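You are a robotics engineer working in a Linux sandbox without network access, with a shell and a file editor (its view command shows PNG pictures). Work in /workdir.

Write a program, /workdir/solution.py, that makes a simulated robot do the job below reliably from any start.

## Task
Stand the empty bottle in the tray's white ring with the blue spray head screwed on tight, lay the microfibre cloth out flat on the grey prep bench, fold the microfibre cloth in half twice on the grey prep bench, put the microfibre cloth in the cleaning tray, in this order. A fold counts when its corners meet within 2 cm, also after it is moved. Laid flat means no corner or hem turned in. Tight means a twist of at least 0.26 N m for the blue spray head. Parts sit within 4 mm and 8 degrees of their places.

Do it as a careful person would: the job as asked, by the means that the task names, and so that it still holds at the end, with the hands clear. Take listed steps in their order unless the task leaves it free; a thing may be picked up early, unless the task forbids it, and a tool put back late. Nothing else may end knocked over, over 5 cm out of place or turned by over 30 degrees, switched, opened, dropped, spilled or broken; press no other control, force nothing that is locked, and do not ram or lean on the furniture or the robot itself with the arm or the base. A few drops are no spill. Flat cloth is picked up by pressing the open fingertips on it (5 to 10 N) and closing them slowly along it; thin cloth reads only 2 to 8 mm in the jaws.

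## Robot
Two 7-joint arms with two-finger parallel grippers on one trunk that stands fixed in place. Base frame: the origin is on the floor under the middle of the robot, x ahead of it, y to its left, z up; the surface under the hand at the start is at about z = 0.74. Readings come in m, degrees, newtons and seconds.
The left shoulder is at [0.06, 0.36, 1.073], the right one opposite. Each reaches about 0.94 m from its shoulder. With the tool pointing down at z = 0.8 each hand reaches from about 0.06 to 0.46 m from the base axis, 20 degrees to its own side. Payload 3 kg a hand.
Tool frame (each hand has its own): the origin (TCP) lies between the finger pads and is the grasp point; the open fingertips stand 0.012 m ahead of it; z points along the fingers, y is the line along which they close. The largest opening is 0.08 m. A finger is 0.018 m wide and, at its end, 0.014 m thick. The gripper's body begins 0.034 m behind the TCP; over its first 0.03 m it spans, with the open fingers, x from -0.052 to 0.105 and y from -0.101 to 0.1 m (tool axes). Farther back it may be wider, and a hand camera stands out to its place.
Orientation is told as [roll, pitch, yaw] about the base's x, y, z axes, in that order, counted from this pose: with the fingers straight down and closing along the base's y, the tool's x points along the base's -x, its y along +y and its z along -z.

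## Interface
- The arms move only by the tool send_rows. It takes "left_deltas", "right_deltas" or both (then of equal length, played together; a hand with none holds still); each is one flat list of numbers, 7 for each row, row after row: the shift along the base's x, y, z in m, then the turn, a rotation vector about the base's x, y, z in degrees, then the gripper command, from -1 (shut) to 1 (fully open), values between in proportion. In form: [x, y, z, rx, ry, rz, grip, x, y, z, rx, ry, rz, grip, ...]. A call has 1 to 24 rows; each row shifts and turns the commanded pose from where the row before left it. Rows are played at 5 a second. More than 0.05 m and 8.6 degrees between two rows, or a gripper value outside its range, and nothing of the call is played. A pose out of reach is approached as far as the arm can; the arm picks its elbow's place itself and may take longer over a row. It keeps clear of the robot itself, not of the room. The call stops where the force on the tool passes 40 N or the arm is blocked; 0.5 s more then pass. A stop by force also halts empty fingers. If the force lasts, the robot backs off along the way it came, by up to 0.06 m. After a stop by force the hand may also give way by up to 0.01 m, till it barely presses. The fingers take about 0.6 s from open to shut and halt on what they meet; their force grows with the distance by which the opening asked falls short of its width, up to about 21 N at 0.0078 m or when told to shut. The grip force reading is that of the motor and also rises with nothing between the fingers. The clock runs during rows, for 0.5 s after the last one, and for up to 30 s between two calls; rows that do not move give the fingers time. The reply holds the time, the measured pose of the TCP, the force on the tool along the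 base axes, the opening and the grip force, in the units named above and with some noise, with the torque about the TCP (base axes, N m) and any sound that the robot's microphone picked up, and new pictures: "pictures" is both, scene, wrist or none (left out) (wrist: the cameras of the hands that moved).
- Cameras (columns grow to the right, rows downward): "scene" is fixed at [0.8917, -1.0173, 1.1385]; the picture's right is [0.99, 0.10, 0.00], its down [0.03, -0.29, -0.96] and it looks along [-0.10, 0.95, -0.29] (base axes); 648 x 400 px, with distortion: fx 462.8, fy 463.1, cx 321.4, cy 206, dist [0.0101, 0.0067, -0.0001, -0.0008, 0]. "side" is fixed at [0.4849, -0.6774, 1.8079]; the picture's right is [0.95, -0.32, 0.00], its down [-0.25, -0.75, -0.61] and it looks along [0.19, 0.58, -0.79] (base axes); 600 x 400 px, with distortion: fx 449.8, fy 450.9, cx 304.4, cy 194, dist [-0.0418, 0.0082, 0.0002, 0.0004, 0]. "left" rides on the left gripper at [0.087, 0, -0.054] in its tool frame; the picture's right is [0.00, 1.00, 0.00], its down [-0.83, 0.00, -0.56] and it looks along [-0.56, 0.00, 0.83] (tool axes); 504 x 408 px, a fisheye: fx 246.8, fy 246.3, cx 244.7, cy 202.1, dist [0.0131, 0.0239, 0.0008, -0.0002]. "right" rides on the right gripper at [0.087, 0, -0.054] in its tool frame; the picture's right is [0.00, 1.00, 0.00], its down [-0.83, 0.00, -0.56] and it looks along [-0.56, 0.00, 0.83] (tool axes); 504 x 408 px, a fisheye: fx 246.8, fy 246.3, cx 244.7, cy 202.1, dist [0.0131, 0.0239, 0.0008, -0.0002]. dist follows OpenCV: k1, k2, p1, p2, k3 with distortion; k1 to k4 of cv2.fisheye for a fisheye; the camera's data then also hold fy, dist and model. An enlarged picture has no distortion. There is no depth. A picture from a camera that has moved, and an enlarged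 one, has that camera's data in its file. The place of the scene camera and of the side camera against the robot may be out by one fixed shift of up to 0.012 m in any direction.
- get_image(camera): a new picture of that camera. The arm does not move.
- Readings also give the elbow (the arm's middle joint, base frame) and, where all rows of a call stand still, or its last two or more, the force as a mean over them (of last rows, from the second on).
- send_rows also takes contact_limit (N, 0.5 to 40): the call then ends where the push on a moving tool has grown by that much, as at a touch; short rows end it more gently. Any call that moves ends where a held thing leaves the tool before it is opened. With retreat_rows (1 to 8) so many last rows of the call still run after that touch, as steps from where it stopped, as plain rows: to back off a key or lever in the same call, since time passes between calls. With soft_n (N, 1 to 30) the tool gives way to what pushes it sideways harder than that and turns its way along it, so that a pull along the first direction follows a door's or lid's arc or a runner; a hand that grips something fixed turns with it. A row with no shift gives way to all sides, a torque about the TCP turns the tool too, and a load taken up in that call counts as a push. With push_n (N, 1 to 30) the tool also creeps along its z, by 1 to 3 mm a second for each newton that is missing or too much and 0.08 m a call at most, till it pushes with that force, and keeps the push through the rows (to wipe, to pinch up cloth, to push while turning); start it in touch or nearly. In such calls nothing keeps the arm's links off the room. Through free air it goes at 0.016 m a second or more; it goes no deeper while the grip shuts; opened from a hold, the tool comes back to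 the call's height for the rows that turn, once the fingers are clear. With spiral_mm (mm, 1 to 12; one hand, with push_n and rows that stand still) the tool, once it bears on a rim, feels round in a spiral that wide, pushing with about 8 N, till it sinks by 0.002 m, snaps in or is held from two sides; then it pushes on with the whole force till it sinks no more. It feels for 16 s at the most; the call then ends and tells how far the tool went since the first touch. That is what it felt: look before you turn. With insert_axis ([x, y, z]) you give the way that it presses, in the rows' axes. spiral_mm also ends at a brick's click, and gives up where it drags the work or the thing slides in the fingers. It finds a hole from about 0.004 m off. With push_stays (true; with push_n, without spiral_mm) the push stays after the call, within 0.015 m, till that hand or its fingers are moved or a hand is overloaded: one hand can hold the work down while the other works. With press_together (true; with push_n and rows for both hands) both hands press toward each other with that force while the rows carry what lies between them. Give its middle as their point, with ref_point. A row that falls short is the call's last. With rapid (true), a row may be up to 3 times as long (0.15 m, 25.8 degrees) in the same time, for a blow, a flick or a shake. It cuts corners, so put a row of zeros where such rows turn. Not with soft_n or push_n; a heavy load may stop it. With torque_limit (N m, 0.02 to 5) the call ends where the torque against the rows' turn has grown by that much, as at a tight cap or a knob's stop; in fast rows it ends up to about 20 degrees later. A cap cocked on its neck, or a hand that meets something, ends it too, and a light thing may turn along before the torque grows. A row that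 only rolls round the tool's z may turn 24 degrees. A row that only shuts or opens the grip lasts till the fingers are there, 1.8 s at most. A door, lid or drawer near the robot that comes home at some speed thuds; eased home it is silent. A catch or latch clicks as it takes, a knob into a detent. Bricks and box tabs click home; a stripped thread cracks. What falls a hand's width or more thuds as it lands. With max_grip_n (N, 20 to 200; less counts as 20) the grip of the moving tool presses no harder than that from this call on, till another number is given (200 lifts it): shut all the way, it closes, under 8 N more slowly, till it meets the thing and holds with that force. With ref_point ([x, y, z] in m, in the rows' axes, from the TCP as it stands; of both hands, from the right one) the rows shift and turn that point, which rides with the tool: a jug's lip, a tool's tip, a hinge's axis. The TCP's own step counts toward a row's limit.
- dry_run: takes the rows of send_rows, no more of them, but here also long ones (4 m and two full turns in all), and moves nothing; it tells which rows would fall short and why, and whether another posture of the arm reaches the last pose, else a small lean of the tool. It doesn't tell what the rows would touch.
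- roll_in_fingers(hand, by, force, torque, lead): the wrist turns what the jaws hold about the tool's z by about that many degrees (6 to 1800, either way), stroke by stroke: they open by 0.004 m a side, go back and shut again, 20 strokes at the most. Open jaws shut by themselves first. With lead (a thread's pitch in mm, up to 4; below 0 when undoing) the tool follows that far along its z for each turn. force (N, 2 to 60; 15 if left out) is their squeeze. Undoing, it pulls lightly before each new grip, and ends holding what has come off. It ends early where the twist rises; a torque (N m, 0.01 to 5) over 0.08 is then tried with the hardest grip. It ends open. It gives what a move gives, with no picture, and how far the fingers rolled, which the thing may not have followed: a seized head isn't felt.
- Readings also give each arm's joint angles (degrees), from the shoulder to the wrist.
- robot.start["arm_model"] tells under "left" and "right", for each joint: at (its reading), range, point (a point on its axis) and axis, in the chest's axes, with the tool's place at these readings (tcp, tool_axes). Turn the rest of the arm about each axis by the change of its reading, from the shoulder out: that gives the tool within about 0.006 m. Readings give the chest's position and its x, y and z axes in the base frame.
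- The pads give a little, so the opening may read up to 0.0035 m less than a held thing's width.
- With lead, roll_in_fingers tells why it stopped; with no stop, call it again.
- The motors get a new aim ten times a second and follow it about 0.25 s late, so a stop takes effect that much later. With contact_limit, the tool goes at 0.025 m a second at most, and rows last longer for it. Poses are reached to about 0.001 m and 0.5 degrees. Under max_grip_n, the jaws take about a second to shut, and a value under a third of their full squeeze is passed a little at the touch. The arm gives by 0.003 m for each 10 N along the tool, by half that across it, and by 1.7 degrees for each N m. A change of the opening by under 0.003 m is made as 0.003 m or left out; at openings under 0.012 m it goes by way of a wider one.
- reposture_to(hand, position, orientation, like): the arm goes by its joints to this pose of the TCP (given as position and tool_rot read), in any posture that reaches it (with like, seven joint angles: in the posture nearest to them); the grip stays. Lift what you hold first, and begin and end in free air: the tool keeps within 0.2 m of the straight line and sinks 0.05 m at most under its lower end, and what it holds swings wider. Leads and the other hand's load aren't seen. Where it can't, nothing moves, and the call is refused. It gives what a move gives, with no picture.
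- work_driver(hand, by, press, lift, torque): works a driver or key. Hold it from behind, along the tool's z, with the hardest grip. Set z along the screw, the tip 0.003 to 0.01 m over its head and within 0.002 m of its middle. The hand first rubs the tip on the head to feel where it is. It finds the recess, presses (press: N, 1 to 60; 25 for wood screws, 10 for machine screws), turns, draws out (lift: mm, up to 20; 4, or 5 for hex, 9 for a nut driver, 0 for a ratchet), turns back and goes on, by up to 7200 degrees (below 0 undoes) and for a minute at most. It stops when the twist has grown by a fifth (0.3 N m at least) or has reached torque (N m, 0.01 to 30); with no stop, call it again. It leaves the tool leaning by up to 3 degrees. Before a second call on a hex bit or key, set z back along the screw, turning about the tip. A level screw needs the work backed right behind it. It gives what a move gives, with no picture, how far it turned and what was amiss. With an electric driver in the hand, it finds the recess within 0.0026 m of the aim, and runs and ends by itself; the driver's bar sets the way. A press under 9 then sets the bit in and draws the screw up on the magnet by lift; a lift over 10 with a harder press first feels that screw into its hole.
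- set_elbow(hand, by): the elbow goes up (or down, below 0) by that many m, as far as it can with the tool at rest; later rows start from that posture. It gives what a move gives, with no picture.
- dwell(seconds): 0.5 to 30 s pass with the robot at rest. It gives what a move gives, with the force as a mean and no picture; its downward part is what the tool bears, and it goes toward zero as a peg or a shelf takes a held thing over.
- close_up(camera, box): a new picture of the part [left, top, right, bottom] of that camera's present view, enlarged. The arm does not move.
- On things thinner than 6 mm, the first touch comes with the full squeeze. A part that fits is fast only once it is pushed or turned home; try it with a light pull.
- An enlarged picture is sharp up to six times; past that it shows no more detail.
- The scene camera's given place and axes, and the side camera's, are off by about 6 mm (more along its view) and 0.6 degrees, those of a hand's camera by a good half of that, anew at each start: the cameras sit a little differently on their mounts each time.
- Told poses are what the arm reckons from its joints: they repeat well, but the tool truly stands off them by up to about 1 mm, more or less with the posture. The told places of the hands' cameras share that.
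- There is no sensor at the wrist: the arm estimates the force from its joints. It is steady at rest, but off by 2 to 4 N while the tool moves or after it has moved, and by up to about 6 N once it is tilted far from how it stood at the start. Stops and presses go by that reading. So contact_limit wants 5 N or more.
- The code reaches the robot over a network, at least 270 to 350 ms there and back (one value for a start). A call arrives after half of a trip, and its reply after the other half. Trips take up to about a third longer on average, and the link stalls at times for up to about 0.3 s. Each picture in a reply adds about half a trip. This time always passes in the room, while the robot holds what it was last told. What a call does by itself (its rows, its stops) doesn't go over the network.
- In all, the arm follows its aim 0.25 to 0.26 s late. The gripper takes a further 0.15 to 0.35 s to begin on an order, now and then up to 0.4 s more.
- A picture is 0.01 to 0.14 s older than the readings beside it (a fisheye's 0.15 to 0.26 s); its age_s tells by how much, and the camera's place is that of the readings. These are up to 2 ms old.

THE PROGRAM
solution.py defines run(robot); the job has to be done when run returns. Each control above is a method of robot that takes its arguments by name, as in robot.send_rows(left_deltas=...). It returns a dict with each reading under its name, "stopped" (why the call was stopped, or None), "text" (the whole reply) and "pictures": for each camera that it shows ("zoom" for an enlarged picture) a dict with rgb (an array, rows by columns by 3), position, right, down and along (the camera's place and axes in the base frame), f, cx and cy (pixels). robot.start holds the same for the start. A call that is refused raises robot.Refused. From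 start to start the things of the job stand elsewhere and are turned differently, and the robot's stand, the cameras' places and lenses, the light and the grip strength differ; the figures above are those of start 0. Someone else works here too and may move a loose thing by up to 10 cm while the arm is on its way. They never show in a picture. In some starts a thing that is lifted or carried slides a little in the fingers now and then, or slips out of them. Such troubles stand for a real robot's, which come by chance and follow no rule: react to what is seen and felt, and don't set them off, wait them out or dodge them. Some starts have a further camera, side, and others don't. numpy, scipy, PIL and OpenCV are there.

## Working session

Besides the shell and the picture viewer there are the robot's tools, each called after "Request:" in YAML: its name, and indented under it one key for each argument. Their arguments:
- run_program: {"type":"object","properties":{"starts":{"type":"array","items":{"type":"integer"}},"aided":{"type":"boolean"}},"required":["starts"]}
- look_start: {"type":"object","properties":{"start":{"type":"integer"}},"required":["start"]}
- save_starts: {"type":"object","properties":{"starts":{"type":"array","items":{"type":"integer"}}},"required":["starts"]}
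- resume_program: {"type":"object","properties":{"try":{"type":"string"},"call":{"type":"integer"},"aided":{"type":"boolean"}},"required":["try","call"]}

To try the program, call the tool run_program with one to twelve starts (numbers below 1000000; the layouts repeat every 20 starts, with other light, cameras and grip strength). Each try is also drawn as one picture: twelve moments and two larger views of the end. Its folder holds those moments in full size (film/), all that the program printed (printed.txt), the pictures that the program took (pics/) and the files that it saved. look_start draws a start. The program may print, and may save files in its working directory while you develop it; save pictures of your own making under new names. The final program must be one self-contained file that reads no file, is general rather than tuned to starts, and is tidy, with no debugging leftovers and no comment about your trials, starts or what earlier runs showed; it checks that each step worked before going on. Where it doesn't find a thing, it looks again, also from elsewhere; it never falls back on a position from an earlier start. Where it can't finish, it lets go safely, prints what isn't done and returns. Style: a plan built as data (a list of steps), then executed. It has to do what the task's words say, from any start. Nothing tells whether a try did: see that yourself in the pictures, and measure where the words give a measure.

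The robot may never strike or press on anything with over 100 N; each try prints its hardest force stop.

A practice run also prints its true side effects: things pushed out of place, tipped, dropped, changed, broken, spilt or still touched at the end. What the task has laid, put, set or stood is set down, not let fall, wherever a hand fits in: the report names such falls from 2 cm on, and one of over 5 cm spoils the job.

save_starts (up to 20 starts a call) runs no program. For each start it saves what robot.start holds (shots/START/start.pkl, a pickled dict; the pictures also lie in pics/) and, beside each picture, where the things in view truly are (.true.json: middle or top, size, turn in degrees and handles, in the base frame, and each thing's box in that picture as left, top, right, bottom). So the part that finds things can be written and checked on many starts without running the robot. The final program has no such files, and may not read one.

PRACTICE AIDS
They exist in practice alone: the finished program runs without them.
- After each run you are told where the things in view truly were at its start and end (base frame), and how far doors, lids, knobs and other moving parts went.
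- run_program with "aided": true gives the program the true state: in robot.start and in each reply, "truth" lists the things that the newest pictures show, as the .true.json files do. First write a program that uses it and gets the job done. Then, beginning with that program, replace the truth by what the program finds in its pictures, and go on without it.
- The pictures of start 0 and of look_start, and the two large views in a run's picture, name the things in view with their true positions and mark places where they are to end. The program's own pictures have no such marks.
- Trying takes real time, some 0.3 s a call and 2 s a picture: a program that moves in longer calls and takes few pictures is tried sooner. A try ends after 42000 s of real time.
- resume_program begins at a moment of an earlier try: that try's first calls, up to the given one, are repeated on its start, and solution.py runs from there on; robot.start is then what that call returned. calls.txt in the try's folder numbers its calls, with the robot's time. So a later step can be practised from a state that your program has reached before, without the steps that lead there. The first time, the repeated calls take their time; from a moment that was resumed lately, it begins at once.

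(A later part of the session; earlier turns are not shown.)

Request:
run_program:
  starts: [0,22,44,65,87,108,9,31,59,73]
  aided: true

```text
start 0: the program ran to its end; ended at 98 s after 33 calls; force stops 1, the hardest at 86 N; side effects: kit head is still touched; picture: runs/012_start0/film.png
truly, at the start (base frame, m): empty spray bottle middle [0.653, -0.015, 0.822], turned -89.0 degrees; blue spray head middle [0.617, -0.111, 0.844], turned -78.0 degrees; microfibre cloth middle [0.479, -0.193, 0.761], its own corners [[0.436, -0.087, 0.747], [0.457, -0.23, 0.742], [0.437, -0.179, 0.804], [0.558, -0.093, 0.742]], 30% lying open; grey prep bench top [0.715, 0.15, 0.74], turned -90.0 degrees; kit tray top [0.493, 0.46, 0.744], turned -90.0 degrees; new spray trigger middle [0.613, -0.093, 0.902], turned to -0.0 degrees (shut 0.0, open 22.0); steel stand middle [0.618, -0.117, 0.816], turned -78.0 degrees
truly, at the end (base frame, m): empty spray bottle middle [0.76, 0.544, 0.763], turned 9.0 degrees; blue spray head middle [0.619, -0.11, 0.844], turned -109.0 degrees; microfibre cloth middle [0.527, 0.155, 0.743], its own corners [[0.363, 0.024, 0.743], [0.693, 0.032, 0.742], [0.688, 0.283, 0.753], [0.358, 0.279, 0.744]], 100% lying open; grey prep bench top [0.715, 0.15, 0.74], turned -90.0 degrees; kit tray top [0.493, 0.46, 0.744], turned -90.0 degrees; new spray trigger middle [0.626, -0.092, 0.902], turned to -0.0 degrees (shut 0.0, open 22.0); steel stand middle [0.618, -0.117, 0.816], turned -78.0 degrees; cleaning tray middle [0.525, 0.46, 0.753], turned -90.0 degrees; rim block box middle [0.735, -0.19, 0.5], turned -90.0 degrees
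truly, parts that move: new spray trigger turns from 0 (shut) to 22 (open) degrees: -0 at the start, -0 to -0 on the way, -0 at the end
STOP ['stops so far: 1, the hardest at 86 N', 'stopped in row 7 (right hand): the force on the tool passed its limit ']

start 22: the program ran to its end; ended at 170 s after 52 calls; force stops 0; side effects: none; picture: runs/012_start22/film.png
truly, at the start (base frame, m): empty spray bottle middle [0.721, 0.084, 0.822], turned -57.0 degrees; blue spray head middle [0.739, -0.025, 0.844], turned -77.0 degrees; microfibre cloth middle [0.529, -0.143, 0.761], its own corners [[0.486, -0.037, 0.747], [0.507, -0.18, 0.742], [0.487, -0.129, 0.804], [0.608, -0.043, 0.742]], 30% lying open; grey prep bench top [0.765, 0.2, 0.74], turned -90.0 degrees; kit tray top [0.543, 0.51, 0.744], turned -90.0 degrees; new spray trigger middle [0.734, -0.007, 0.902], turned to -0.0 degrees (shut 0.0, open 22.0); steel stand middle [0.74, -0.031, 0.816], turned -77.0 degrees
truly, at the end (base frame, m): empty spray bottle middle [0.796, 0.553, 0.822], turned -50.0 degrees; blue spray head middle [0.739, -0.025, 0.844], turned -77.0 degrees; microfibre cloth middle [0.548, 0.522, 0.754], its own corners [[0.62, 0.615, 0.759], [0.586, 0.606, 0.754], [0.614, 0.567, 0.746], [0.617, 0.585, 0.749]], 30% lying open; grey prep bench top [0.765, 0.2, 0.74], turned -90.0 degrees; kit tray top [0.543, 0.51, 0.744], turned -90.0 degrees; cleaning tray middle [0.575, 0.51, 0.753], turned -90.0 degrees; new spray trigger middle [0.734, -0.007, 0.902], turned to -0.0 degrees (shut 0.0, open 22.0)
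truly, parts that move: new spray trigger turns from 0 (shut) to 22 (open) degrees: -0 at the start, -0 to -0 on the way, -0 at the end

start 44: the program ran to its end; ended at 149 s after 52 calls; force stops 0; side effects: none; picture: runs/012_start44/film.png
truly, at the start (base frame, m): empty spray bottle middle [0.633, 0.014, 0.822], turned -91.0 degrees; blue spray head middle [0.632, -0.105, 0.844], turned -104.0 degrees; microfibre cloth middle [0.429, -0.193, 0.761], its own corners [[0.386, -0.087, 0.747], [0.407, -0.23, 0.742], [0.387, -0.179, 0.804], [0.508, -0.093, 0.742]], 30% lying open; grey prep bench top [0.665, 0.15, 0.74], turned -90.0 degrees; kit tray top [0.443, 0.46, 0.744], turned -90.0 degrees; new spray trigger middle [0.637, -0.086, 0.902], turned to -0.0 degrees (shut 0.0, open 22.0); steel stand middle [0.631, -0.111, 0.816], turned -104.0 degrees
truly, at the end (base frame, m): empty spray bottle middle [0.695, 0.505, 0.822], turned -80.0 degrees; blue spray head middle [0.638, -0.114, 0.844], turned 148.0 degrees; microfibre cloth middle [0.417, 0.485, 0.76], its own corners [[0.326, 0.373, 0.766], [0.348, 0.561, 0.746], [0.333, 0.492, 0.748], [0.372, 0.44, 0.746]], 27% lying open; grey prep bench top [0.665, 0.15, 0.74], turned -90.0 degrees; kit tray top [0.443, 0.46, 0.744], turned -90.0 degrees; cleaning tray middle [0.475, 0.46, 0.753], turned -90.0 degrees; new spray trigger middle [0.654, -0.124, 0.902], turned to -0.0 degrees (shut 0.0, open 22.0); steel stand middle [0.631, -0.111, 0.816], turned -104.0 degrees
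truly, parts that move: new spray trigger turns from 0 (shut) to 22 (open) degrees: -0 at the start, -0 to -0 on the way, -0 at the end

start 65: the program ran to its end; ended at 135 s after 40 calls; force stops 0; side effects: none; picture: runs/012_start65/film.png
truly, at the start (base frame, m): empty spray bottle middle [0.541, 0.063, 0.822], turned -113.0 degrees; blue spray head middle [0.586, -0.081, 0.844], turned -94.0 degrees; microfibre cloth middle [0.379, -0.143, 0.761], its own corners [[0.336, -0.037, 0.747], [0.357, -0.18, 0.742], [0.337, -0.129, 0.804], [0.458, -0.043, 0.742]], 30% lying open; grey prep bench top [0.615, 0.2, 0.74], turned -90.0 degrees; kit tray top [0.393, 0.51, 0.744], turned -90.0 degrees; new spray trigger middle [0.587, -0.062, 0.902], turned to -0.0 degrees (shut 0.0, open 22.0); steel stand middle [0.585, -0.087, 0.816], turned -94.0 degrees
truly, at the end (base frame, m): empty spray bottle middle [0.646, 0.555, 0.822], turned -116.0 degrees; blue spray head middle [0.586, -0.08, 0.844], turned -87.0 degrees; microfibre cloth middle [0.49, 0.324, 0.753], its own corners [[0.367, 0.308, 0.743], [0.453, 0.313, 0.765], [0.697, 0.301, 0.765], [0.44, 0.285, 0.742]], 41% lying open; grey prep bench top [0.615, 0.2, 0.74], turned -90.0 degrees; kit tray top [0.393, 0.51, 0.744], turned -90.0 degrees; cleaning tray middle [0.425, 0.51, 0.753], turned -90.0 degrees; new spray trigger middle [0.585, -0.061, 0.902], turned to -0.0 degrees (shut 0.0, open 22.0); steel stand middle [0.585, -0.087, 0.816], turned -94.0 degrees
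truly, parts that move: new spray trigger turns from 0 (shut) to 22 (open) degrees: -0 at the start, -0 to -0 on the way, -0 at the end
STOP ['right hand out of reach, approached as far as the arm can: row 8 (row ']

start 87: the program ran to its end; ended at 105 s after 33 calls; force stops 1, the hardest at 62 N; side effects: kit head is still touched; picture: runs/012_start87/film.png
truly, at the start (base frame, m): empty spray bottle middle [0.643, 0.117, 0.822], turned -70.0 degrees; blue spray head middle [0.67, 0.006, 0.844], turned -58.0 degrees; microfibre cloth middle [0.479, -0.093, 0.761], its own corners [[0.436, 0.013, 0.747], [0.457, -0.13, 0.742], [0.437, -0.079, 0.804], [0.558, 0.007, 0.742]], 30% lying open; grey prep bench top [0.715, 0.25, 0.74], turned -90.0 degrees; kit tray top [0.493, 0.56, 0.744], turned -90.0 degrees; new spray trigger middle [0.66, 0.022, 0.902], turned to -0.0 degrees (shut 0.0, open 22.0); steel stand middle [0.673, 0.001, 0.816], turned -58.0 degrees
truly, at the end (base frame, m): empty spray bottle middle [0.745, 0.651, 0.763], turned 11.0 degrees; blue spray head middle [0.671, 0.008, 0.844], turned -64.0 degrees; microfibre cloth middle [0.526, 0.27, 0.743], its own corners [[0.36, 0.14, 0.745], [0.691, 0.147, 0.745], [0.689, 0.397, 0.753], [0.406, 0.365, 0.742]], 100% lying open; grey prep bench top [0.715, 0.25, 0.74], turned -90.0 degrees; kit tray top [0.493, 0.56, 0.744], turned -90.0 degrees; new spray trigger middle [0.663, 0.025, 0.902], turned to -0.0 degrees (shut 0.0, open 22.0); steel stand middle [0.673, 0.001, 0.816], turned -58.0 degrees; cleaning tray middle [0.525, 0.56, 0.753], turned -90.0 degrees
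truly, parts that move: new spray trigger turns from 0 (shut) to 22 (open) degrees: -0 at the start, -0 to -0 on the way, -0 at the end
STOP ['stops so far: 1, the hardest at 62 N', 'stopped in row 7 (right hand): the force on the tool passed its limit ']

start 108: the program ran to its end; ended at 98 s after 30 calls; force stops 0; side effects: kit cloth is still touched; picture: runs/012_start108/film.png
truly, at the start (base frame, m): empty spray bottle middle [0.532, -0.017, 0.822], turned -99.0 degrees; blue spray head middle [0.542, -0.103, 0.844], turned -84.0 degrees; microfibre cloth middle [0.379, -0.193, 0.761], its own corners [[0.336, -0.087, 0.747], [0.357, -0.23, 0.742], [0.337, -0.179, 0.804], [0.458, -0.093, 0.742]], 30% lying open; grey prep bench top [0.615, 0.15, 0.74], turned -90.0 degrees; kit tray top [0.393, 0.46, 0.744], turned -90.0 degrees; new spray trigger middle [0.54, -0.084, 0.902], turned to -0.0 degrees (shut 0.0, open 22.0); cleaning tray middle [0.425, 0.46, 0.753], turned -90.0 degrees; steel stand middle [0.542, -0.109, 0.816], turned -84.0 degrees
truly, at the end (base frame, m): empty spray bottle middle [0.645, 0.069, 0.763], turned 174.0 degrees; blue spray head middle [0.542, -0.103, 0.844], turned -84.0 degrees; microfibre cloth middle [0.328, 0.039, 0.749], its own corners [[0.291, -0.149, 0.761], [0.452, 0.113, 0.742], [0.293, 0.242, 0.756], [0.378, 0.029, 0.742]], 43% lying open; grey prep bench top [0.615, 0.15, 0.74], turned -90.0 degrees; kit tray top [0.393, 0.46, 0.744], turned -90.0 degrees; new spray trigger middle [0.54, -0.084, 0.902], turned to -0.0 degrees (shut 0.0, open 22.0); steel stand middle [0.542, -0.109, 0.816], turned -84.0 degrees; rim block box middle [0.635, -0.19, 0.5], turned -90.0 degrees
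truly, parts that move: new spray trigger turns from 0 (shut) to 22 (open) degrees: -0 at the start, -0 to -0 on the way, -0 at the end
STOP ['left hand out of reach, approached as far as the arm can: row 4 (row 4']

start 9: the program ran to its end; ended at 50 s after 17 calls; force stops 0; side effects: kit cloth is still touched; picture: runs/012_start9/film.png
truly, at the start (base frame, m): empty spray bottle middle [0.56, -0.019, 0.822], turned -94.0 degrees; blue spray head middle [0.52, -0.12, 0.844], turned -72.0 degrees; microfibre cloth middle [0.379, -0.243, 0.761], its own corners [[0.336, -0.137, 0.747], [0.357, -0.28, 0.742], [0.337, -0.229, 0.804], [0.458, -0.143, 0.742]], 30% lying open; grey prep bench top [0.615, 0.1, 0.74], turned -90.0 degrees; kit tray top [0.393, 0.41, 0.744], turned -90.0 degrees; new spray trigger middle [0.514, -0.102, 0.902], turned to -0.0 degrees (shut 0.0, open 22.0); steel stand middle [0.522, -0.126, 0.816], turned -72.0 degrees; cleaning tray middle [0.425, 0.41, 0.753], turned -90.0 degrees
truly, at the end (base frame, m): empty spray bottle middle [0.826, 0.499, 0.763], turned -4.0 degrees; blue spray head middle [0.52, -0.12, 0.844], turned -72.0 degrees; microfibre cloth middle [0.323, 0.019, 0.748], its own corners [[0.278, -0.167, 0.761], [0.467, 0.073, 0.742], [0.273, 0.232, 0.749], [0.418, -0.039, 0.748]], 54% lying open; grey prep bench top [0.615, 0.1, 0.74], turned -90.0 degrees; kit tray top [0.393, 0.41, 0.744], turned -90.0 degrees; new spray trigger middle [0.514, -0.102, 0.902], turned to -0.0 degrees (shut 0.0, open 22.0); steel stand middle [0.522, -0.126, 0.816], turned -72.0 degrees
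truly, parts that move: new spray trigger turns from 0 (shut) to 22 (open) degrees: -0 at the start, -0 to -0 on the way, -0 at the end
STOP ['left hand out of reach, approached as far as the arm can: row 2 (row 2']

start 31: the program ran to its end; ended at 4 s after 1 calls; force stops 1, the hardest at 40 N; side effects: kit bottle is still touched; picture: runs/012_start31/film.png
truly, at the start (base frame, m): empty spray bottle middle [0.552, -0.03, 0.822], turned -101.0 degrees; blue spray head middle [0.577, -0.16, 0.844], turned -87.0 degrees; microfibre cloth middle [0.379, -0.243, 0.761], its own corners [[0.336, -0.137, 0.747], [0.357, -0.28, 0.742], [0.337, -0.229, 0.804], [0.458, -0.143, 0.742]], 30% lying open; grey prep bench top [0.615, 0.1, 0.74], turned -90.0 degrees; kit tray top [0.393, 0.41, 0.744], turned -90.0 degrees; new spray trigger middle [0.576, -0.141, 0.902], turned to -0.0 degrees (shut 0.0, open 22.0); steel stand middle [0.577, -0.166, 0.816], turned -87.0 degrees
truly, at the end (base frame, m): empty spray bottle middle [0.553, -0.03, 0.822], turned -104.0 degrees; blue spray head middle [0.577, -0.16, 0.844], turned -87.0 degrees; microfibre cloth middle [0.379, -0.243, 0.761], its own corners [[0.336, -0.137, 0.747], [0.357, -0.28, 0.742], [0.337, -0.229, 0.804], [0.458, -0.143, 0.742]], 30% lying open; grey prep bench top [0.615, 0.1, 0.74], turned -90.0 degrees; kit tray top [0.393, 0.41, 0.744], turned -90.0 degrees; new spray trigger middle [0.576, -0.141, 0.902], turned to -0.0 degrees (shut 0.0, open 22.0); steel stand middle [0.577, -0.166, 0.816], turned -87.0 degrees
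truly, parts that move: new spray trigger turns from 0 (shut) to 22 (open) degrees: -0 at the start, -0 to -0 on the way, -0 at the end
STOP ['stops so far: 1, the hardest at 40 N', 'stopped in row 12 (left hand): the force on the tool passed its limit ']

start 59: the program ran to its end; ended at 33 s after 10 calls; force stops 1, the hardest at 133 N; side effects: kit cloth is still touched; picture: runs/012_start59/film.png
truly, at the start (base frame, m): empty spray bottle middle [0.592, 0.143, 0.822], turned -110.0 degrees; blue spray head middle [0.574, 0.029, 0.844], turned -121.0 degrees; microfibre cloth middle [0.429, -0.093, 0.761], its own corners [[0.386, 0.013, 0.747], [0.407, -0.13, 0.742], [0.387, -0.079, 0.804], [0.508, 0.007, 0.742]], 30% lying open; grey prep bench top [0.665, 0.25, 0.74], turned -90.0 degrees; kit tray top [0.443, 0.56, 0.744], turned -90.0 degrees; new spray trigger middle [0.584, 0.045, 0.902], turned to -0.0 degrees (shut 0.0, open 22.0); steel stand middle [0.571, 0.024, 0.816], turned -121.0 degrees; cleaning tray middle [0.475, 0.56, 0.753], turned -90.0 degrees
truly, at the end (base frame, m): empty spray bottle middle [0.699, 0.588, 0.822], turned -114.0 degrees; blue spray head middle [0.575, 0.03, 0.844], turned -120.0 degrees; microfibre cloth middle [0.419, -0.175, 0.746], its own corners [[0.397, -0.37, 0.77], [0.311, -0.079, 0.748], [0.534, 0.01, 0.757], [0.286, -0.193, 0.742]], 59% lying open; grey prep bench top [0.665, 0.25, 0.74], turned -90.0 degrees; kit tray top [0.443, 0.56, 0.744], turned -90.0 degrees; new spray trigger middle [0.585, 0.047, 0.902], turned to -0.0 degrees (shut 0.0, open 22.0); steel stand middle [0.571, 0.024, 0.816], turned -121.0 degrees; rim block box middle [0.685, -0.09, 0.5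], turned -90.0 degrees
truly, parts that move: new spray trigger turns from 0 (shut) to 22 (open) degrees: -0 at the start, -0 to -0 on the way, -0 at the end
STOP ['stops so far: 1, the hardest at 133 N', 'stopped in row 5 (left hand): the force on the tool passed its limit a']

start 73: the program ran to its end; ended at 168 s after 52 calls; force stops 0; side effects: none; picture: runs/012_start73/film.png
truly, at the start (base frame, m): empty spray bottle middle [0.588, -0.02, 0.822], turned -98.0 degrees; blue spray head middle [0.588, -0.13, 0.844], turned -63.0 degrees; microfibre cloth middle [0.429, -0.243, 0.761], its own corners [[0.386, -0.137, 0.747], [0.407, -0.28, 0.742], [0.387, -0.229, 0.804], [0.508, -0.143, 0.742]], 30% lying open; grey prep bench top [0.665, 0.1, 0.74], turned -90.0 degrees; kit tray top [0.443, 0.41, 0.744], turned -90.0 degrees; new spray trigger middle [0.58, -0.113, 0.902], turned to -0.0 degrees (shut 0.0, open 22.0); steel stand middle [0.591, -0.135, 0.816], turned -63.0 degrees; cleaning tray middle [0.475, 0.41, 0.753], turned -90.0 degrees
truly, at the end (base frame, m): empty spray bottle middle [0.696, 0.455, 0.822], turned -98.0 degrees; blue spray head middle [0.586, -0.139, 0.844], turned 23.0 degrees; microfibre cloth middle [0.45, 0.43, 0.76], its own corners [[0.519, 0.423, 0.749], [0.532, 0.328, 0.771], [0.52, 0.417, 0.751], [0.528, 0.434, 0.746]], 25% lying open; grey prep bench top [0.665, 0.1, 0.74], turned -90.0 degrees; kit tray top [0.443, 0.41, 0.744], turned -90.0 degrees; cleaning tray middle [0.475, 0.41, 0.753], turned -90.0 degrees; new spray trigger middle [0.568, -0.146, 0.902], turned to -0.0 degrees (shut 0.0, open 22.0); steel stand middle [0.591, -0.135, 0.816], turned -63.0 degrees
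truly, parts that move: new spray trigger turns from 0 (shut) to 22 (open) degrees: -0 at the start, -0 to -0 on the way, -0 at the end
```

```bash
cd /workdir; cat > dev/lg.py <<'E'
import sys,re,ast
for f in sys.argv[1:]:
    print('==',f)
    for l in open(f'/workdir/runs/{f}/log.txt'):
        l=l.rstrip()
        if l.startswith('   !!'): print(l[:230]); continue
        m=re.search(r'\(\[\[.*\)$',l); head=l[:m.start()] if m else l
        head=re.sub(r"\['taken'\]|\[\]",'',head); head=re.sub(r'0\.(\d{3})\d?',r'\1',head).replace(', ',' '); head=re.sub(r' F\S+','',head)
        c=ast.literal_eval(m.group()) if m else None
        print(head, ' '.join('(%d %d %d)'%(p[0]*1000,p[1]*1000,p[2]*1000-740) for p in c[0]) if c else '', c and c[1])
E
python3 dev/lg.py 012_start22 012_start44 012_start73 | grep -v -e '^A ' -e '^C ' -e '^D '; python3 dev/lg.py 012_start{0,65,87,108,9,59} | grep -e '==' -e '!!' -e flat -e fold -e f1
```

```text
== 012_start22
kite0 t 30.3 l [593 -094 1.0221] w079 r [499 -370 772] w002   (496 -370 29) (418 -74 8) (638 8 20) (386 -191 2) 0.59
tent t 53.3 l [666 072 1.0202] w079 r [498 -071 767] w002   (495 -71 23) (695 165 2) (505 326 26) (645 46 15) 0.56
down t 69.8 l [704 349 765] w002 r [703 120 765] w002   (704 118 22) (433 109 19) (395 358 2) (705 351 24) 0.87
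flat1 t 75.4 l [558 168 1.0206] w079 r [419 -220 1.0172] w025   (744 141 9) (433 109 19) (394 357 2) (729 360 9) 0.9
take t 92.3 l [408 348 754] w007 r [443 122 754] w003   (736 127 8) (444 120 25) (406 355 2) (713 374 10) 0.93
down t 100.8 l [704 344 765] w003 r [705 125 765] w003   (406 97 13) (703 121 35) (704 351 13) (400 352 2) 0.92
flat2 t 106.2 l [559 168 1.0208] w079 r [419 -220 1.0174] w025   (406 97 13) (737 107 3) (729 357 14) (400 352 2) 0.99
take t 116.4 l [413 339 754] w003 r [418 109 754] w007   (419 99 15) (710 98 2) (713 352 12) (412 350 1) 0.94
f1 down t 120.1 l [708 344 765] w003 r [715 118 764] w007   (718 108 23) (719 98 2) (720 351 10) (708 354 13) 0.46
fold1 t 130.0 l [649 162 941] w079 r [418 -299 1.0176] w025   (754 106 2) (714 96 2) (722 352 4) (738 356 20) 0.53
f2 take t 142.8 l [658 113 756] w008 r [418 -299 1.0175] w025   (749 85 2) (702 82 2) (725 332 4) (741 336 20) 0.51
f2 down t 146.5 l [654 333 770] w008 r [418 -299 1.0175] w025   (749 333 46) (701 305 20) (725 335 2) (745 340 8) 0.25
fold2 t 150.6 l [697 244 900] w079 r [418 -300 1.0173] w025   (752 367 5) (712 365 21) (725 335 2) (746 340 4) 0.31
pick t 158.4 l [658 332 761] w007 r [418 -299 1.0175] w025   (727 376 39) (699 364 31) (715 350 2) (723 359 6) 0.25
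tray down t 165.4 l [542 555 772] w006 r [418 -0.3 1.0175] w025   (613 596 51) (585 588 37) (604 573 6) (600 589 10) 0.25
tray t 169.2 l [586 462 940] w079 r [418 -300 1.0175] w025   (620 615 19) (586 606 14) (614 567 6) (617 585 9) 0.3
== 012_start44
kite0 t 30.2 l [494 -094 1.0225] w080 r [399 -370 772] w002   (396 -370 31) (365 -93 53) (488 17 21) (370 -211 2) 0.48
tent t 47.8 l [559 -007 1.0214] w080 r [391 -151 768] w002   (388 -151 27) (576 84 2) (389 247 23) (544 -34 9) 0.54
down t 64.0 l [664 278 764] w003 r [663 050 765] w002   (664 47 24) (406 28 16) (358 276 2) (665 277 16) 0.84
flat1 t 70.4 l [518 096 1.0203] w080 r [0.42 -219 1.0169] w025   (683 51 2) (406 28 16) (360 276 2) (692 283 4) 0.87
take t 77.0 l [373 266 754] w003 r [416 042 754] w002   (687 58 4) (417 38 22) (372 275 2) (675 295 4) 0.86
down t 86.7 l [665 273 765] w003 r [664 055 764] w002   (360 33 6) (665 51 33) (665 281 12) (365 287 7) 0.92
flat2 t 92.4 l [0.52 097 1.0214] w080 r [419 -219 1.0172] w024   (359 33 6) (692 37 2) (694 287 13) (365 287 7) 0.98
take t 100.2 l [681 274 754] w003 r [679 049 754] w007   (376 39 6) (682 41 5) (682 284 16) (387 292 7) 0.92
f1 down t 103.9 l [383 275 764] w003 r [378 043 763] w006   (372 39 4) (380 36 13) (384 284 26) (375 291 5) 0.46
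fold1 t 109.1 l [443 093 940] w079 r [418 -300 1.0169] w024   (372 39 4) (356 41 18) (341 291 3) (376 293 4) 0.53
f2 take t 121.4 l [403 054 757] w003 r [419 -300 1.017] w024   (374 26 3) (360 56 31) (335 269 3) (370 273 4) 0.52
f2 down t 125.2 l [399 272 770] w003 r [419 -300 1.017] w024   (358 40 18) (355 266 45) (334 269 2) (370 274 4) 0.36
fold2 t 129.7 l [487 183 900] w079 r [419 -300 1.0169] w024   (359 40 18) (353 303 11) (333 269 2) (369 273 3) 0.38
pick t 137.1 l [394 202 761] w011 r [418 -300 1.017] w024   (333 76 19) (360 287 11) (336 251 3) (372 257 5) 0.32
tray down t 144.1 l [391 505 774] w011 r [418 -300 1.017] w024   (324 384 27) (350 561 6) (334 493 6) (370 451 6) 0.25
tray t 148.2 l [487 412 941] w080 r [418 -301 1.017] w024   (326 373 26) (348 561 6) (333 492 8) (372 440 6) 0.27
== 012_start73
kite0 t 33.8 l [493 -094 1.0228] w079 r [399 -369 772] w002   (397 -370 29) (356 -64 17) (479 20 17) (385 -200 2) 0.48
tent t 56.5 l [515 -032 1.0208] w079 r [347 -175 767] w002   (345 -176 24) (532 68 2) (338 223 17) (503 -56 7) 0.54
down t 72.8 l [665 249 766] w002 r [663 022 767] w002   (664 19 24) (410 -1 17) (358 244 2) (666 249 17) 0.84
flat1 t 77.8 l [519 067 1.0211] w079 r [419 -219 1.0177] w025   (678 18 2) (408 -1 17) (359 244 2) (693 253 6) 0.88
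take t 90.6 l [375 234 754] w003 r [418 014 754] w002   (681 22 2) (419 17 30) (372 245 2) (676 267 6) 0.88
down t 98.8 l [664 244 765] w003 r [663 025 765] w002   (370 -8 7) (664 28 41) (664 255 13) (363 248 2) 0.92
flat2 t 103.9 l [519 067 1.0212] w079 r [419 -220 1.0171] w024   (370 -8 7) (704 8 4) (694 259 12) (363 248 2) 1.0
take t 112.1 l [376 236 754] w003 r [382 003 756] w002   (383 -7 17) (690 6 5) (677 262 11) (375 247 2) 0.94
f1 down t 116.0 l [673 247 764] w003 r [683 018 764] w002   (684 8 25) (694 6 2) (687 262 8) (672 257 11) 0.47
fold1 t 121.2 l [615 063 940] w080 r [419 -300 1.0175] w025   (709 10 3) (693 5 2) (687 262 6) (694 258 25) 0.51
f2 take t 133.5 l [646 021 756] w003 r [419 -300 1.0173] w025   (700 -9 8) (694 -15 2) (693 239 6) (701 235 25) 0.5
f2 down t 137.1 l [634 239 769] w003 r [419 -300 1.0172] w025   (693 218 18) (712 32 21) (694 240 2) (708 238 13) 0.34
fold2 t 141.3 l [658 151 898] w079 r [419 -0.3 1.0173] w025   (694 275 2) (710 30 22) (694 240 2) (707 238 15) 0.37
pick t 149.4 l [646 176 762] w011 r [419 -300 1.0174] w025   (692 264 4) (714 49 26) (692 232 2) (706 231 14) 0.32
tray down t 157.1 l [461 455 774] w011 r [419 -300 1.0173] w025   (516 421 11) (533 333 29) (517 415 14) (526 432 8) 0.23
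tray t 166.9 l [486 362 939] w080 r [419 -300 1.0174] w025   (519 423 9) (532 328 31) (520 417 11) (528 434 6) 0.25
== 012_start0
flat1 t 68.1 l [519 091 1.0206] w079 r [419 -219 1.018] w025   (675 38 6) (343 69 9) (367 322 6) (695 284 2) 1.0
flat2 t 95.0 l [519 091 1.0216] w079 r [420 -219 1.0181] w024   (363 24 3) (693 32 2) (688 283 13) (358 279 4) 1.0
   !! 97.8 stopped in row 7 (right hand): the force on the tool passed its limit at 86 N (the readings are from after the stop); the commanded pose is now the measured one []
== 012_start65
flat1 t 129.9 l [519 119 1.0216] w0.08 r [420 -220 1.018] w025   (367 308 3) (453 313 25) (697 301 25) (440 285 2) 0.41
   !! 134.8 None ['right hand out of reach, approached as far as the arm can: row 8 (row 8: the arm would meet the other arm; short by 0.047 m and 6.0 degrees)']
== 012_start87
flat1 t 76.0 l [520 208 1.0211] w0.08 r [418 -0.22 1.017] w025   (697 165 4) (414 145 10) (359 395 2) (694 389 3) 0.86
flat2 t 102.3 l [519 207 1.0213] w079 r [418 -221 1.0156] w024   (360 140 5) (691 147 5) (689 397 13) (406 365 2) 1.0
   !! 104.9 stopped in row 7 (right hand): the force on the tool passed its limit at 62 N (the readings are from after the stop); the commanded pose is now the measured one []
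== 012_start108
   !! 6.3 stopped in row 6 (left hand): the held thing left the tool; the commanded pose is now the measured one []
   !! 98.2 None ['left hand out of reach, approached as far as the arm can: row 4 (row 4: the arm would meet the other arm; short by 0.036 m and 8.0 degrees)']
== 012_start9
   !! 50.3 None ['left hand out of reach, approached as far as the arm can: row 2 (row 2: the arm would meet the other arm; short by 0.038 m and 11.0 degrees)']
== 012_start59
   !! 32.8 stopped in row 5 (left hand): the force on the tool passed its limit at 133 N (the readings are from after the stop); the commanded pose is now the measured one []
```

```bash
cd /workdir; python3 dev/mont.py -c 6 -h 300 runs/012_start22/{tent,flat1,flat2,fold1,fold2,tray}_o.png runs/012_start44/{tent,flat1,flat2,fold1,fold2,tray}_o.png runs/012_start73/{tent,flat1,flat2,fold1,fold2,tray}_o.png runs/012_start65/{tent,flat1,flat2,flat3,fold1}_o.png runs/012_start0/flat2_o.png; sed -n 1,30p dev/mont.py
```

```text
import sys, cv2, numpy as np, os
def mont(files, out, cols=3, h=None):
    ims = [cv2.imread(f) if isinstance(f, str) else f for f in files]
    if h: ims = [cv2.resize(i, (int(i.shape[1]*h/i.shape[0]), h), interpolation=cv2.INTER_AREA if i.shape[0]>h else cv2.INTER_CUBIC) for i in ims]
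    H = max(i.shape[0] for i in ims); W = max(i.shape[1] for i in ims)
    cols = min(cols, len(ims)); rows = -(-len(ims) // cols)
    M = np.zeros((rows*H, cols*W, 3), np.uint8)
    for k, (i, f) in enumerate(zip(ims, files)):
        r, c = divmod(k, cols); M[r*H:r*H+i.shape[0], c*W:c*W+i.shape[1]] = i
        if isinstance(f, str): cv2.putText(M, os.path.basename(f)[:-4], (c*W+4, r*H+14), 0, 0.45, (0,0,255), 1)
    cv2.imwrite(out, M)
if __name__ == '__main__':
    a = sys.argv[1:]; cols = 3; h = None
    while a[0].startswith('-'):
        if a[0] == '-c': cols = int(a[1])
        if a[0] == '-h': h = int(a[1])
        a = a[2:]
    mont(a, '/workdir/view/m.png', cols, h)[ WARN:0@0.095] global loadsave.cpp:275 findDecoder imread_('runs/012_start65/flat2_o.png'): can't open/read file: check file path/integrity
[ WARN:0@0.095] global loadsave.cpp:275 findDecoder imread_('runs/012_start65/flat3_o.png'): can't open/read file: check file path/integrity
[ WARN:0@0.095] global loadsave.cpp:275 findDecoder imread_('runs/012_start65/fold1_o.png'): can't open/read file: check file path/integrity
Traceback (most recent call last):
  File "/workdir/dev/mont.py", line 18, in <module>
    mont(a, '/workdir/view/m.png', cols, h)
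    ~~~~^^^^^^^^^^^^^^^^^^^^^^^^^^^^^^^^^^^
  File "/workdir/dev/mont.py", line 4, in mont
    if h: ims = [cv2.resize(i, (int(i.shape[1]*h/i.shape[0]), h), interpolation=cv2.INTER_AREA if i.shape[0]>h else cv2.INTER_CUBIC) for i in ims]
                                    ^^^^^^^
AttributeError: 'NoneType' object has no attribute 'shape'
```

View /workdir/view/m.png

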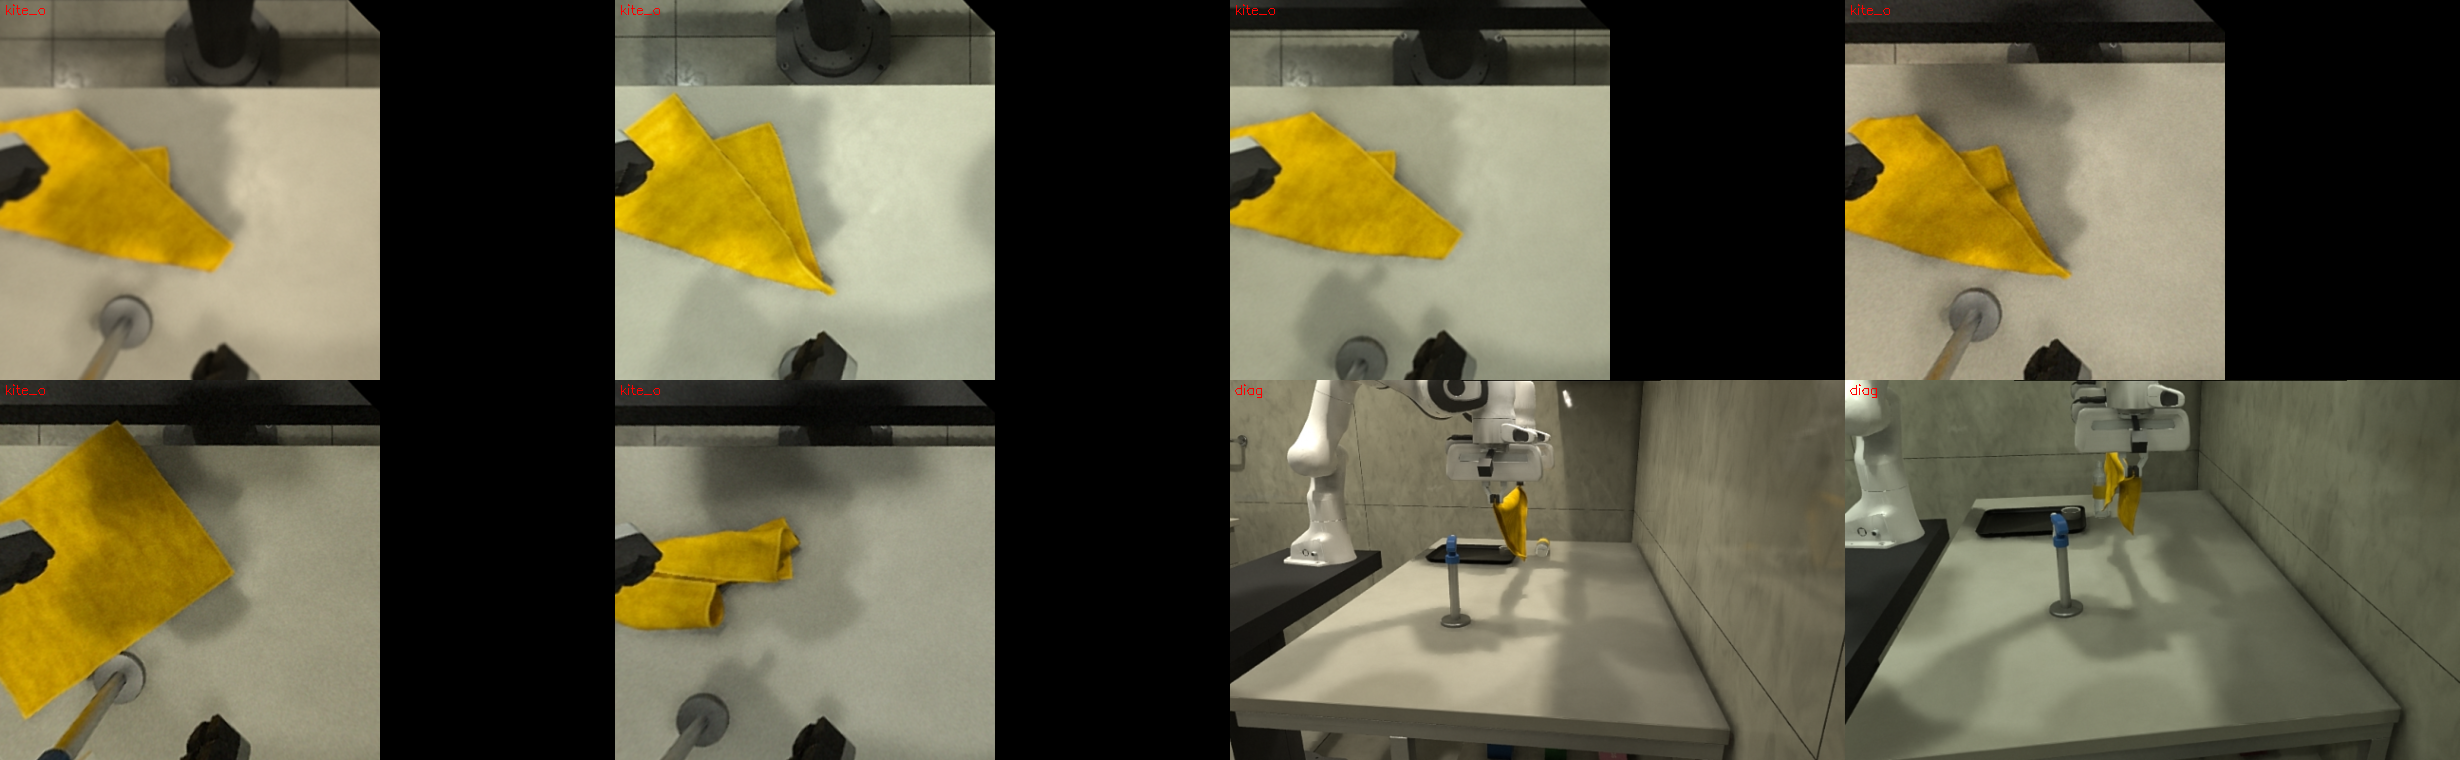

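```bash
cd /workdir; sed -i 's/^    ims = \[cv2.imread(f) if isinstance(f, str) else f for f in files\]/    ims = [(cv2.imread(f) if os.path.exists(f) else np.zeros((50,50,3),np.uint8)) if isinstance(f, str) else f for f in files]/' dev/mont.py; python3 dev/mont.py -c 6 -h 300 runs/012_start22/{tent,flat1,flat2,fold1,fold2,tray}_o.png runs/012_start44/{tent,flat1,flat2,fold1,fold2,tray}_o.png runs/012_start73/{tent,flat1,flat2,fold1,fold2,tray}_o.png runs/012_start65/{tent,flat1}_o.png runs/012_start0/flat{1,2}_o.png runs/012_start87/flat{1,2}_o.png
```

```text
(no output)
```

View /workdir/view/m.png

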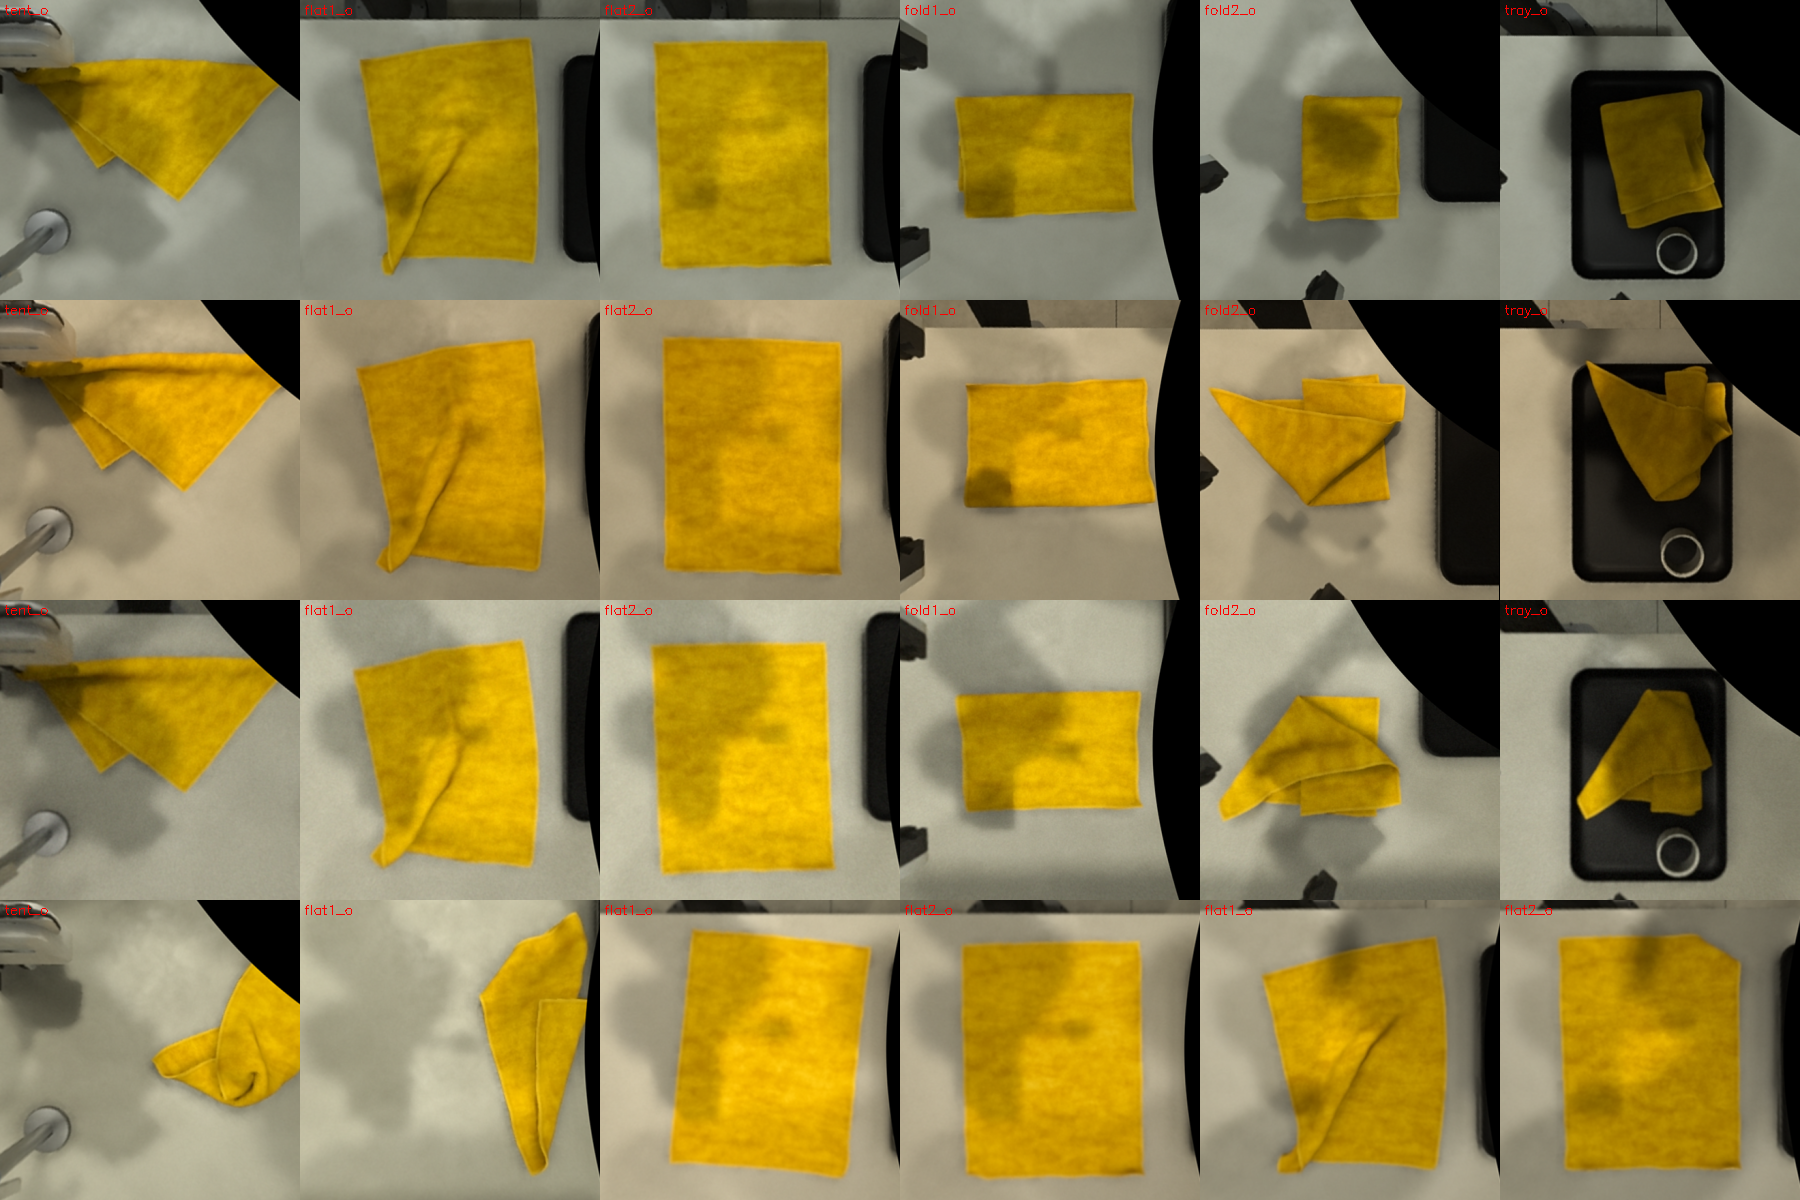

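```bash
cd /workdir; cut -c1-110 runs/012_start44/calls.txt | sed -n 24,36p; cut -c1-110 runs/012_start73/calls.txt | sed -n 28,34p; cat runs/012_start108/log.txt | cut -c1-250; cat runs/012_start65/log.txt | cut -c1-250
```

```text
24 70.7 s get_image
25 73.8 s send_rows
26 77.0 s send_rows
27 79.8 s send_rows
28 82.8 s send_rows
29 86.7 s send_rows
30 89.4 s send_rows
31 92.4 s send_rows
32 92.7 s get_image
33 96.2 s send_rows
34 100.2 s send_rows
35 103.9 s send_rows
36 106.7 s send_rows
28 94.9 s send_rows
29 98.8 s send_rows
30 101.5 s send_rows
31 103.9 s send_rows
32 104.2 s get_image
33 107.3 s send_rows
34 112.1 s send_rows
   !! 6.3 stopped in row 6 (left hand): the held thing left the tool; the commanded pose is now the measured one []
A t 14.0 r [0.3371, -0.0992, 0.7545] F6.0 w0.0023 [] ([[0.336, -0.1, 0.755], [0.356, -0.229, 0.742], [0.344, -0.169, 0.781], [0.46, -0.094, 0.742]], 0.3, 0.818)
kite0 t 26.1 l [0.4732, -0.0938, 1.0228] F1.0 w0.0798 r [0.3797, -0.3704, 0.7727] F-0.8 w0.0023 ['taken'] ([[0.378, -0.371, 0.774], [0.286, -0.078, 0.748], [0.365, -0.092, 0.745], [0.37, -0.151, 0.761]], 0.38, 0.789)
A t 41.8 r [0.2905, -0.0897, 0.7567] F5.8 w0.0 [] ([[0.342, -0.375, 0.752], [0.298, -0.083, 0.743], [0.361, -0.074, 0.745], [0.361, -0.133, 0.76]], 0.38, 0.785)
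kite1 t 54.1 l [0.4733, -0.0932, 1.0232] F1.2 w0.0798 r [0.3801, -0.3693, 0.7738] F0.3 w0.0 ['taken'] ([[0.342, -0.375, 0.752], [0.285, -0.054, 0.75], [0.362, -0.074, 0.744], [0.362, -0.133, 0.76]], 0.39, 0.785)
A t 66.5 r [0.34, -0.3624, 0.7544] F5.4 w0.0025 [] ([[0.329, -0.366, 0.746], [0.273, -0.075, 0.75], [0.358, -0.082, 0.745], [0.356, -0.148, 0.761]], 0.39, 0.788)
kite2 t 78.1 l [0.4733, -0.0939, 1.0228] F-0.6 w0.0798 r [0.3798, -0.3698, 0.7731] F0.7 w0.0025 ['taken'] ([[0.368, -0.371, 0.767], [0.327, -0.176, 0.755], [0.464, 0.009, 0.749], [0.402, -0.192, 0.746]], 0.5, 0.786)
C t 84.5 l [0.4615, -0.0053, 0.7548] F6.7 w0.0023 r [0.3798, -0.37, 0.7729] F-0.5 w0.0025 [] ([[0.368, -0.371, 0.767], [0.328, -0.172, 0.755], [0.464, -0.006, 0.751], [0.402, -0.189, 0.746]], 0.49, 0.786)
tent t 96.0 l [0.4688, -0.0055, 1.0203] F0.9 w0.0798 r [0.3019, -0.1486, 0.768] F0.3 w0.0025 ['taken'] ([[0.291, -0.149, 0.761], [0.452, 0.113, 0.742], [0.293, 0.242, 0.756], [0.378, 0.029, 0.742]], 0.43, 0.782)
   !! 98.2 None ['left hand out of reach, approached as far as the arm can: row 4 (row 4: the arm would meet the other arm; short by 0.036 m and 8.0 degrees)']
A t 19.0 r [0.3363, -0.0509, 0.7545] F6.2 w0.0023 [] ([[0.334, -0.051, 0.753], [0.356, -0.179, 0.742], [0.344, -0.118, 0.781], [0.46, -0.044, 0.742]], 0.3, 0.818)
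kite0 t 30.4 l [0.4733, -0.0943, 1.0231] F0.0 w0.08 r [0.3787, -0.3704, 0.7737] F-0.3 w0.0022 ['taken'] ([[0.377, -0.37, 0.772], [0.29, -0.07, 0.747], [0.371, -0.055, 0.742], [0.369, -0.148, 0.761]], 0.44, 0.778)
A t 42.8 r [0.3701, -0.0679, 0.7601] F5.1 w0.0034 [] ([[0.365, -0.368, 0.752], [0.303, -0.043, 0.749], [0.377, -0.038, 0.742], [0.364, -0.128, 0.756]], 0.42, 0.774)
kite1 t 53.7 l [0.4733, -0.0942, 1.0229] F0.5 w0.08 r [0.3796, -0.3702, 0.7745] F-0.1 w0.0034 ['taken'] ([[0.294, -0.08, 0.743], [0.31, -0.375, 0.792], [0.311, -0.255, 0.748], [0.435, -0.042, 0.742]], 0.56, 0.792)
A t 66.0 r [0.4293, -0.0535, 0.7544] F5.9 w0.0034 [] ([[0.282, -0.074, 0.742], [0.322, -0.406, 0.741], [0.31, -0.247, 0.75], [0.428, -0.052, 0.743]], 0.61, 0.776)
kite2 t 79.0 l [0.4734, -0.0942, 1.0227] F0.7 w0.08 r [0.3796, -0.3703, 0.7732] F-0.6 w0.0034 ['taken'] ([[0.319, -0.169, 0.75], [0.329, -0.026, 0.742], [0.263, -0.083, 0.743], [0.378, -0.37, 0.761]], 0.51, 0.774)
C t 91.9 l [0.3314, -0.0409, 0.7545] F8.0 w0.0035 r [0.3793, -0.3698, 0.8711] F0.9 w0.0304 [] ([[0.32, -0.152, 0.751], [0.331, -0.04, 0.742], [0.26, -0.067, 0.745], [0.371, -0.378, 0.745]], 0.5, 0.771)
tent t 103.0 l [0.5137, 0.0171, 1.0202] F1.8 w0.0799 r [0.3455, -0.1271, 0.7683] F0.5 w0.0304 ['taken'] ([[0.465, 0.173, 0.753], [0.311, 0.236, 0.755], [0.482, 0.343, 0.781], [0.484, 0.068, 0.742]], 0.45, 0.794)
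D t 115.8 l [0.4717, 0.337, 0.7585] F6.1 w0.0029 r [0.3454, -0.127, 0.7684] F-0.7 w0.0304 [] ([[0.464, 0.185, 0.755], [0.323, 0.255, 0.756], [0.473, 0.335, 0.78], [0.473, 0.077, 0.742]], 0.44, 0.793)
down t 124.8 l [0.6646, 0.3011, 0.7671] F0.5 w0.0026 r [0.6646, 0.0741, 0.7664] F0.9 w0.0304 [] ([[0.367, 0.308, 0.743], [0.453, 0.313, 0.765], [0.668, 0.299, 0.789], [0.44, 0.285, 0.742]], 0.4, 0.789)
flat1 t 129.9 l [0.5194, 0.1193, 1.0216] F0.1 w0.08 r [0.4202, -0.2204, 1.018] F-0.3 w0.0253 ['taken'] ([[0.367, 0.308, 0.743], [0.453, 0.313, 0.765], [0.697, 0.301, 0.765], [0.44, 0.285, 0.742]], 0.41, 0.778)
   !! 134.8 None ['right hand out of reach, approached as far as the arm can: row 8 (row 8: the arm would meet the other arm; short by 0.047 m and 6.0 degrees)']
```

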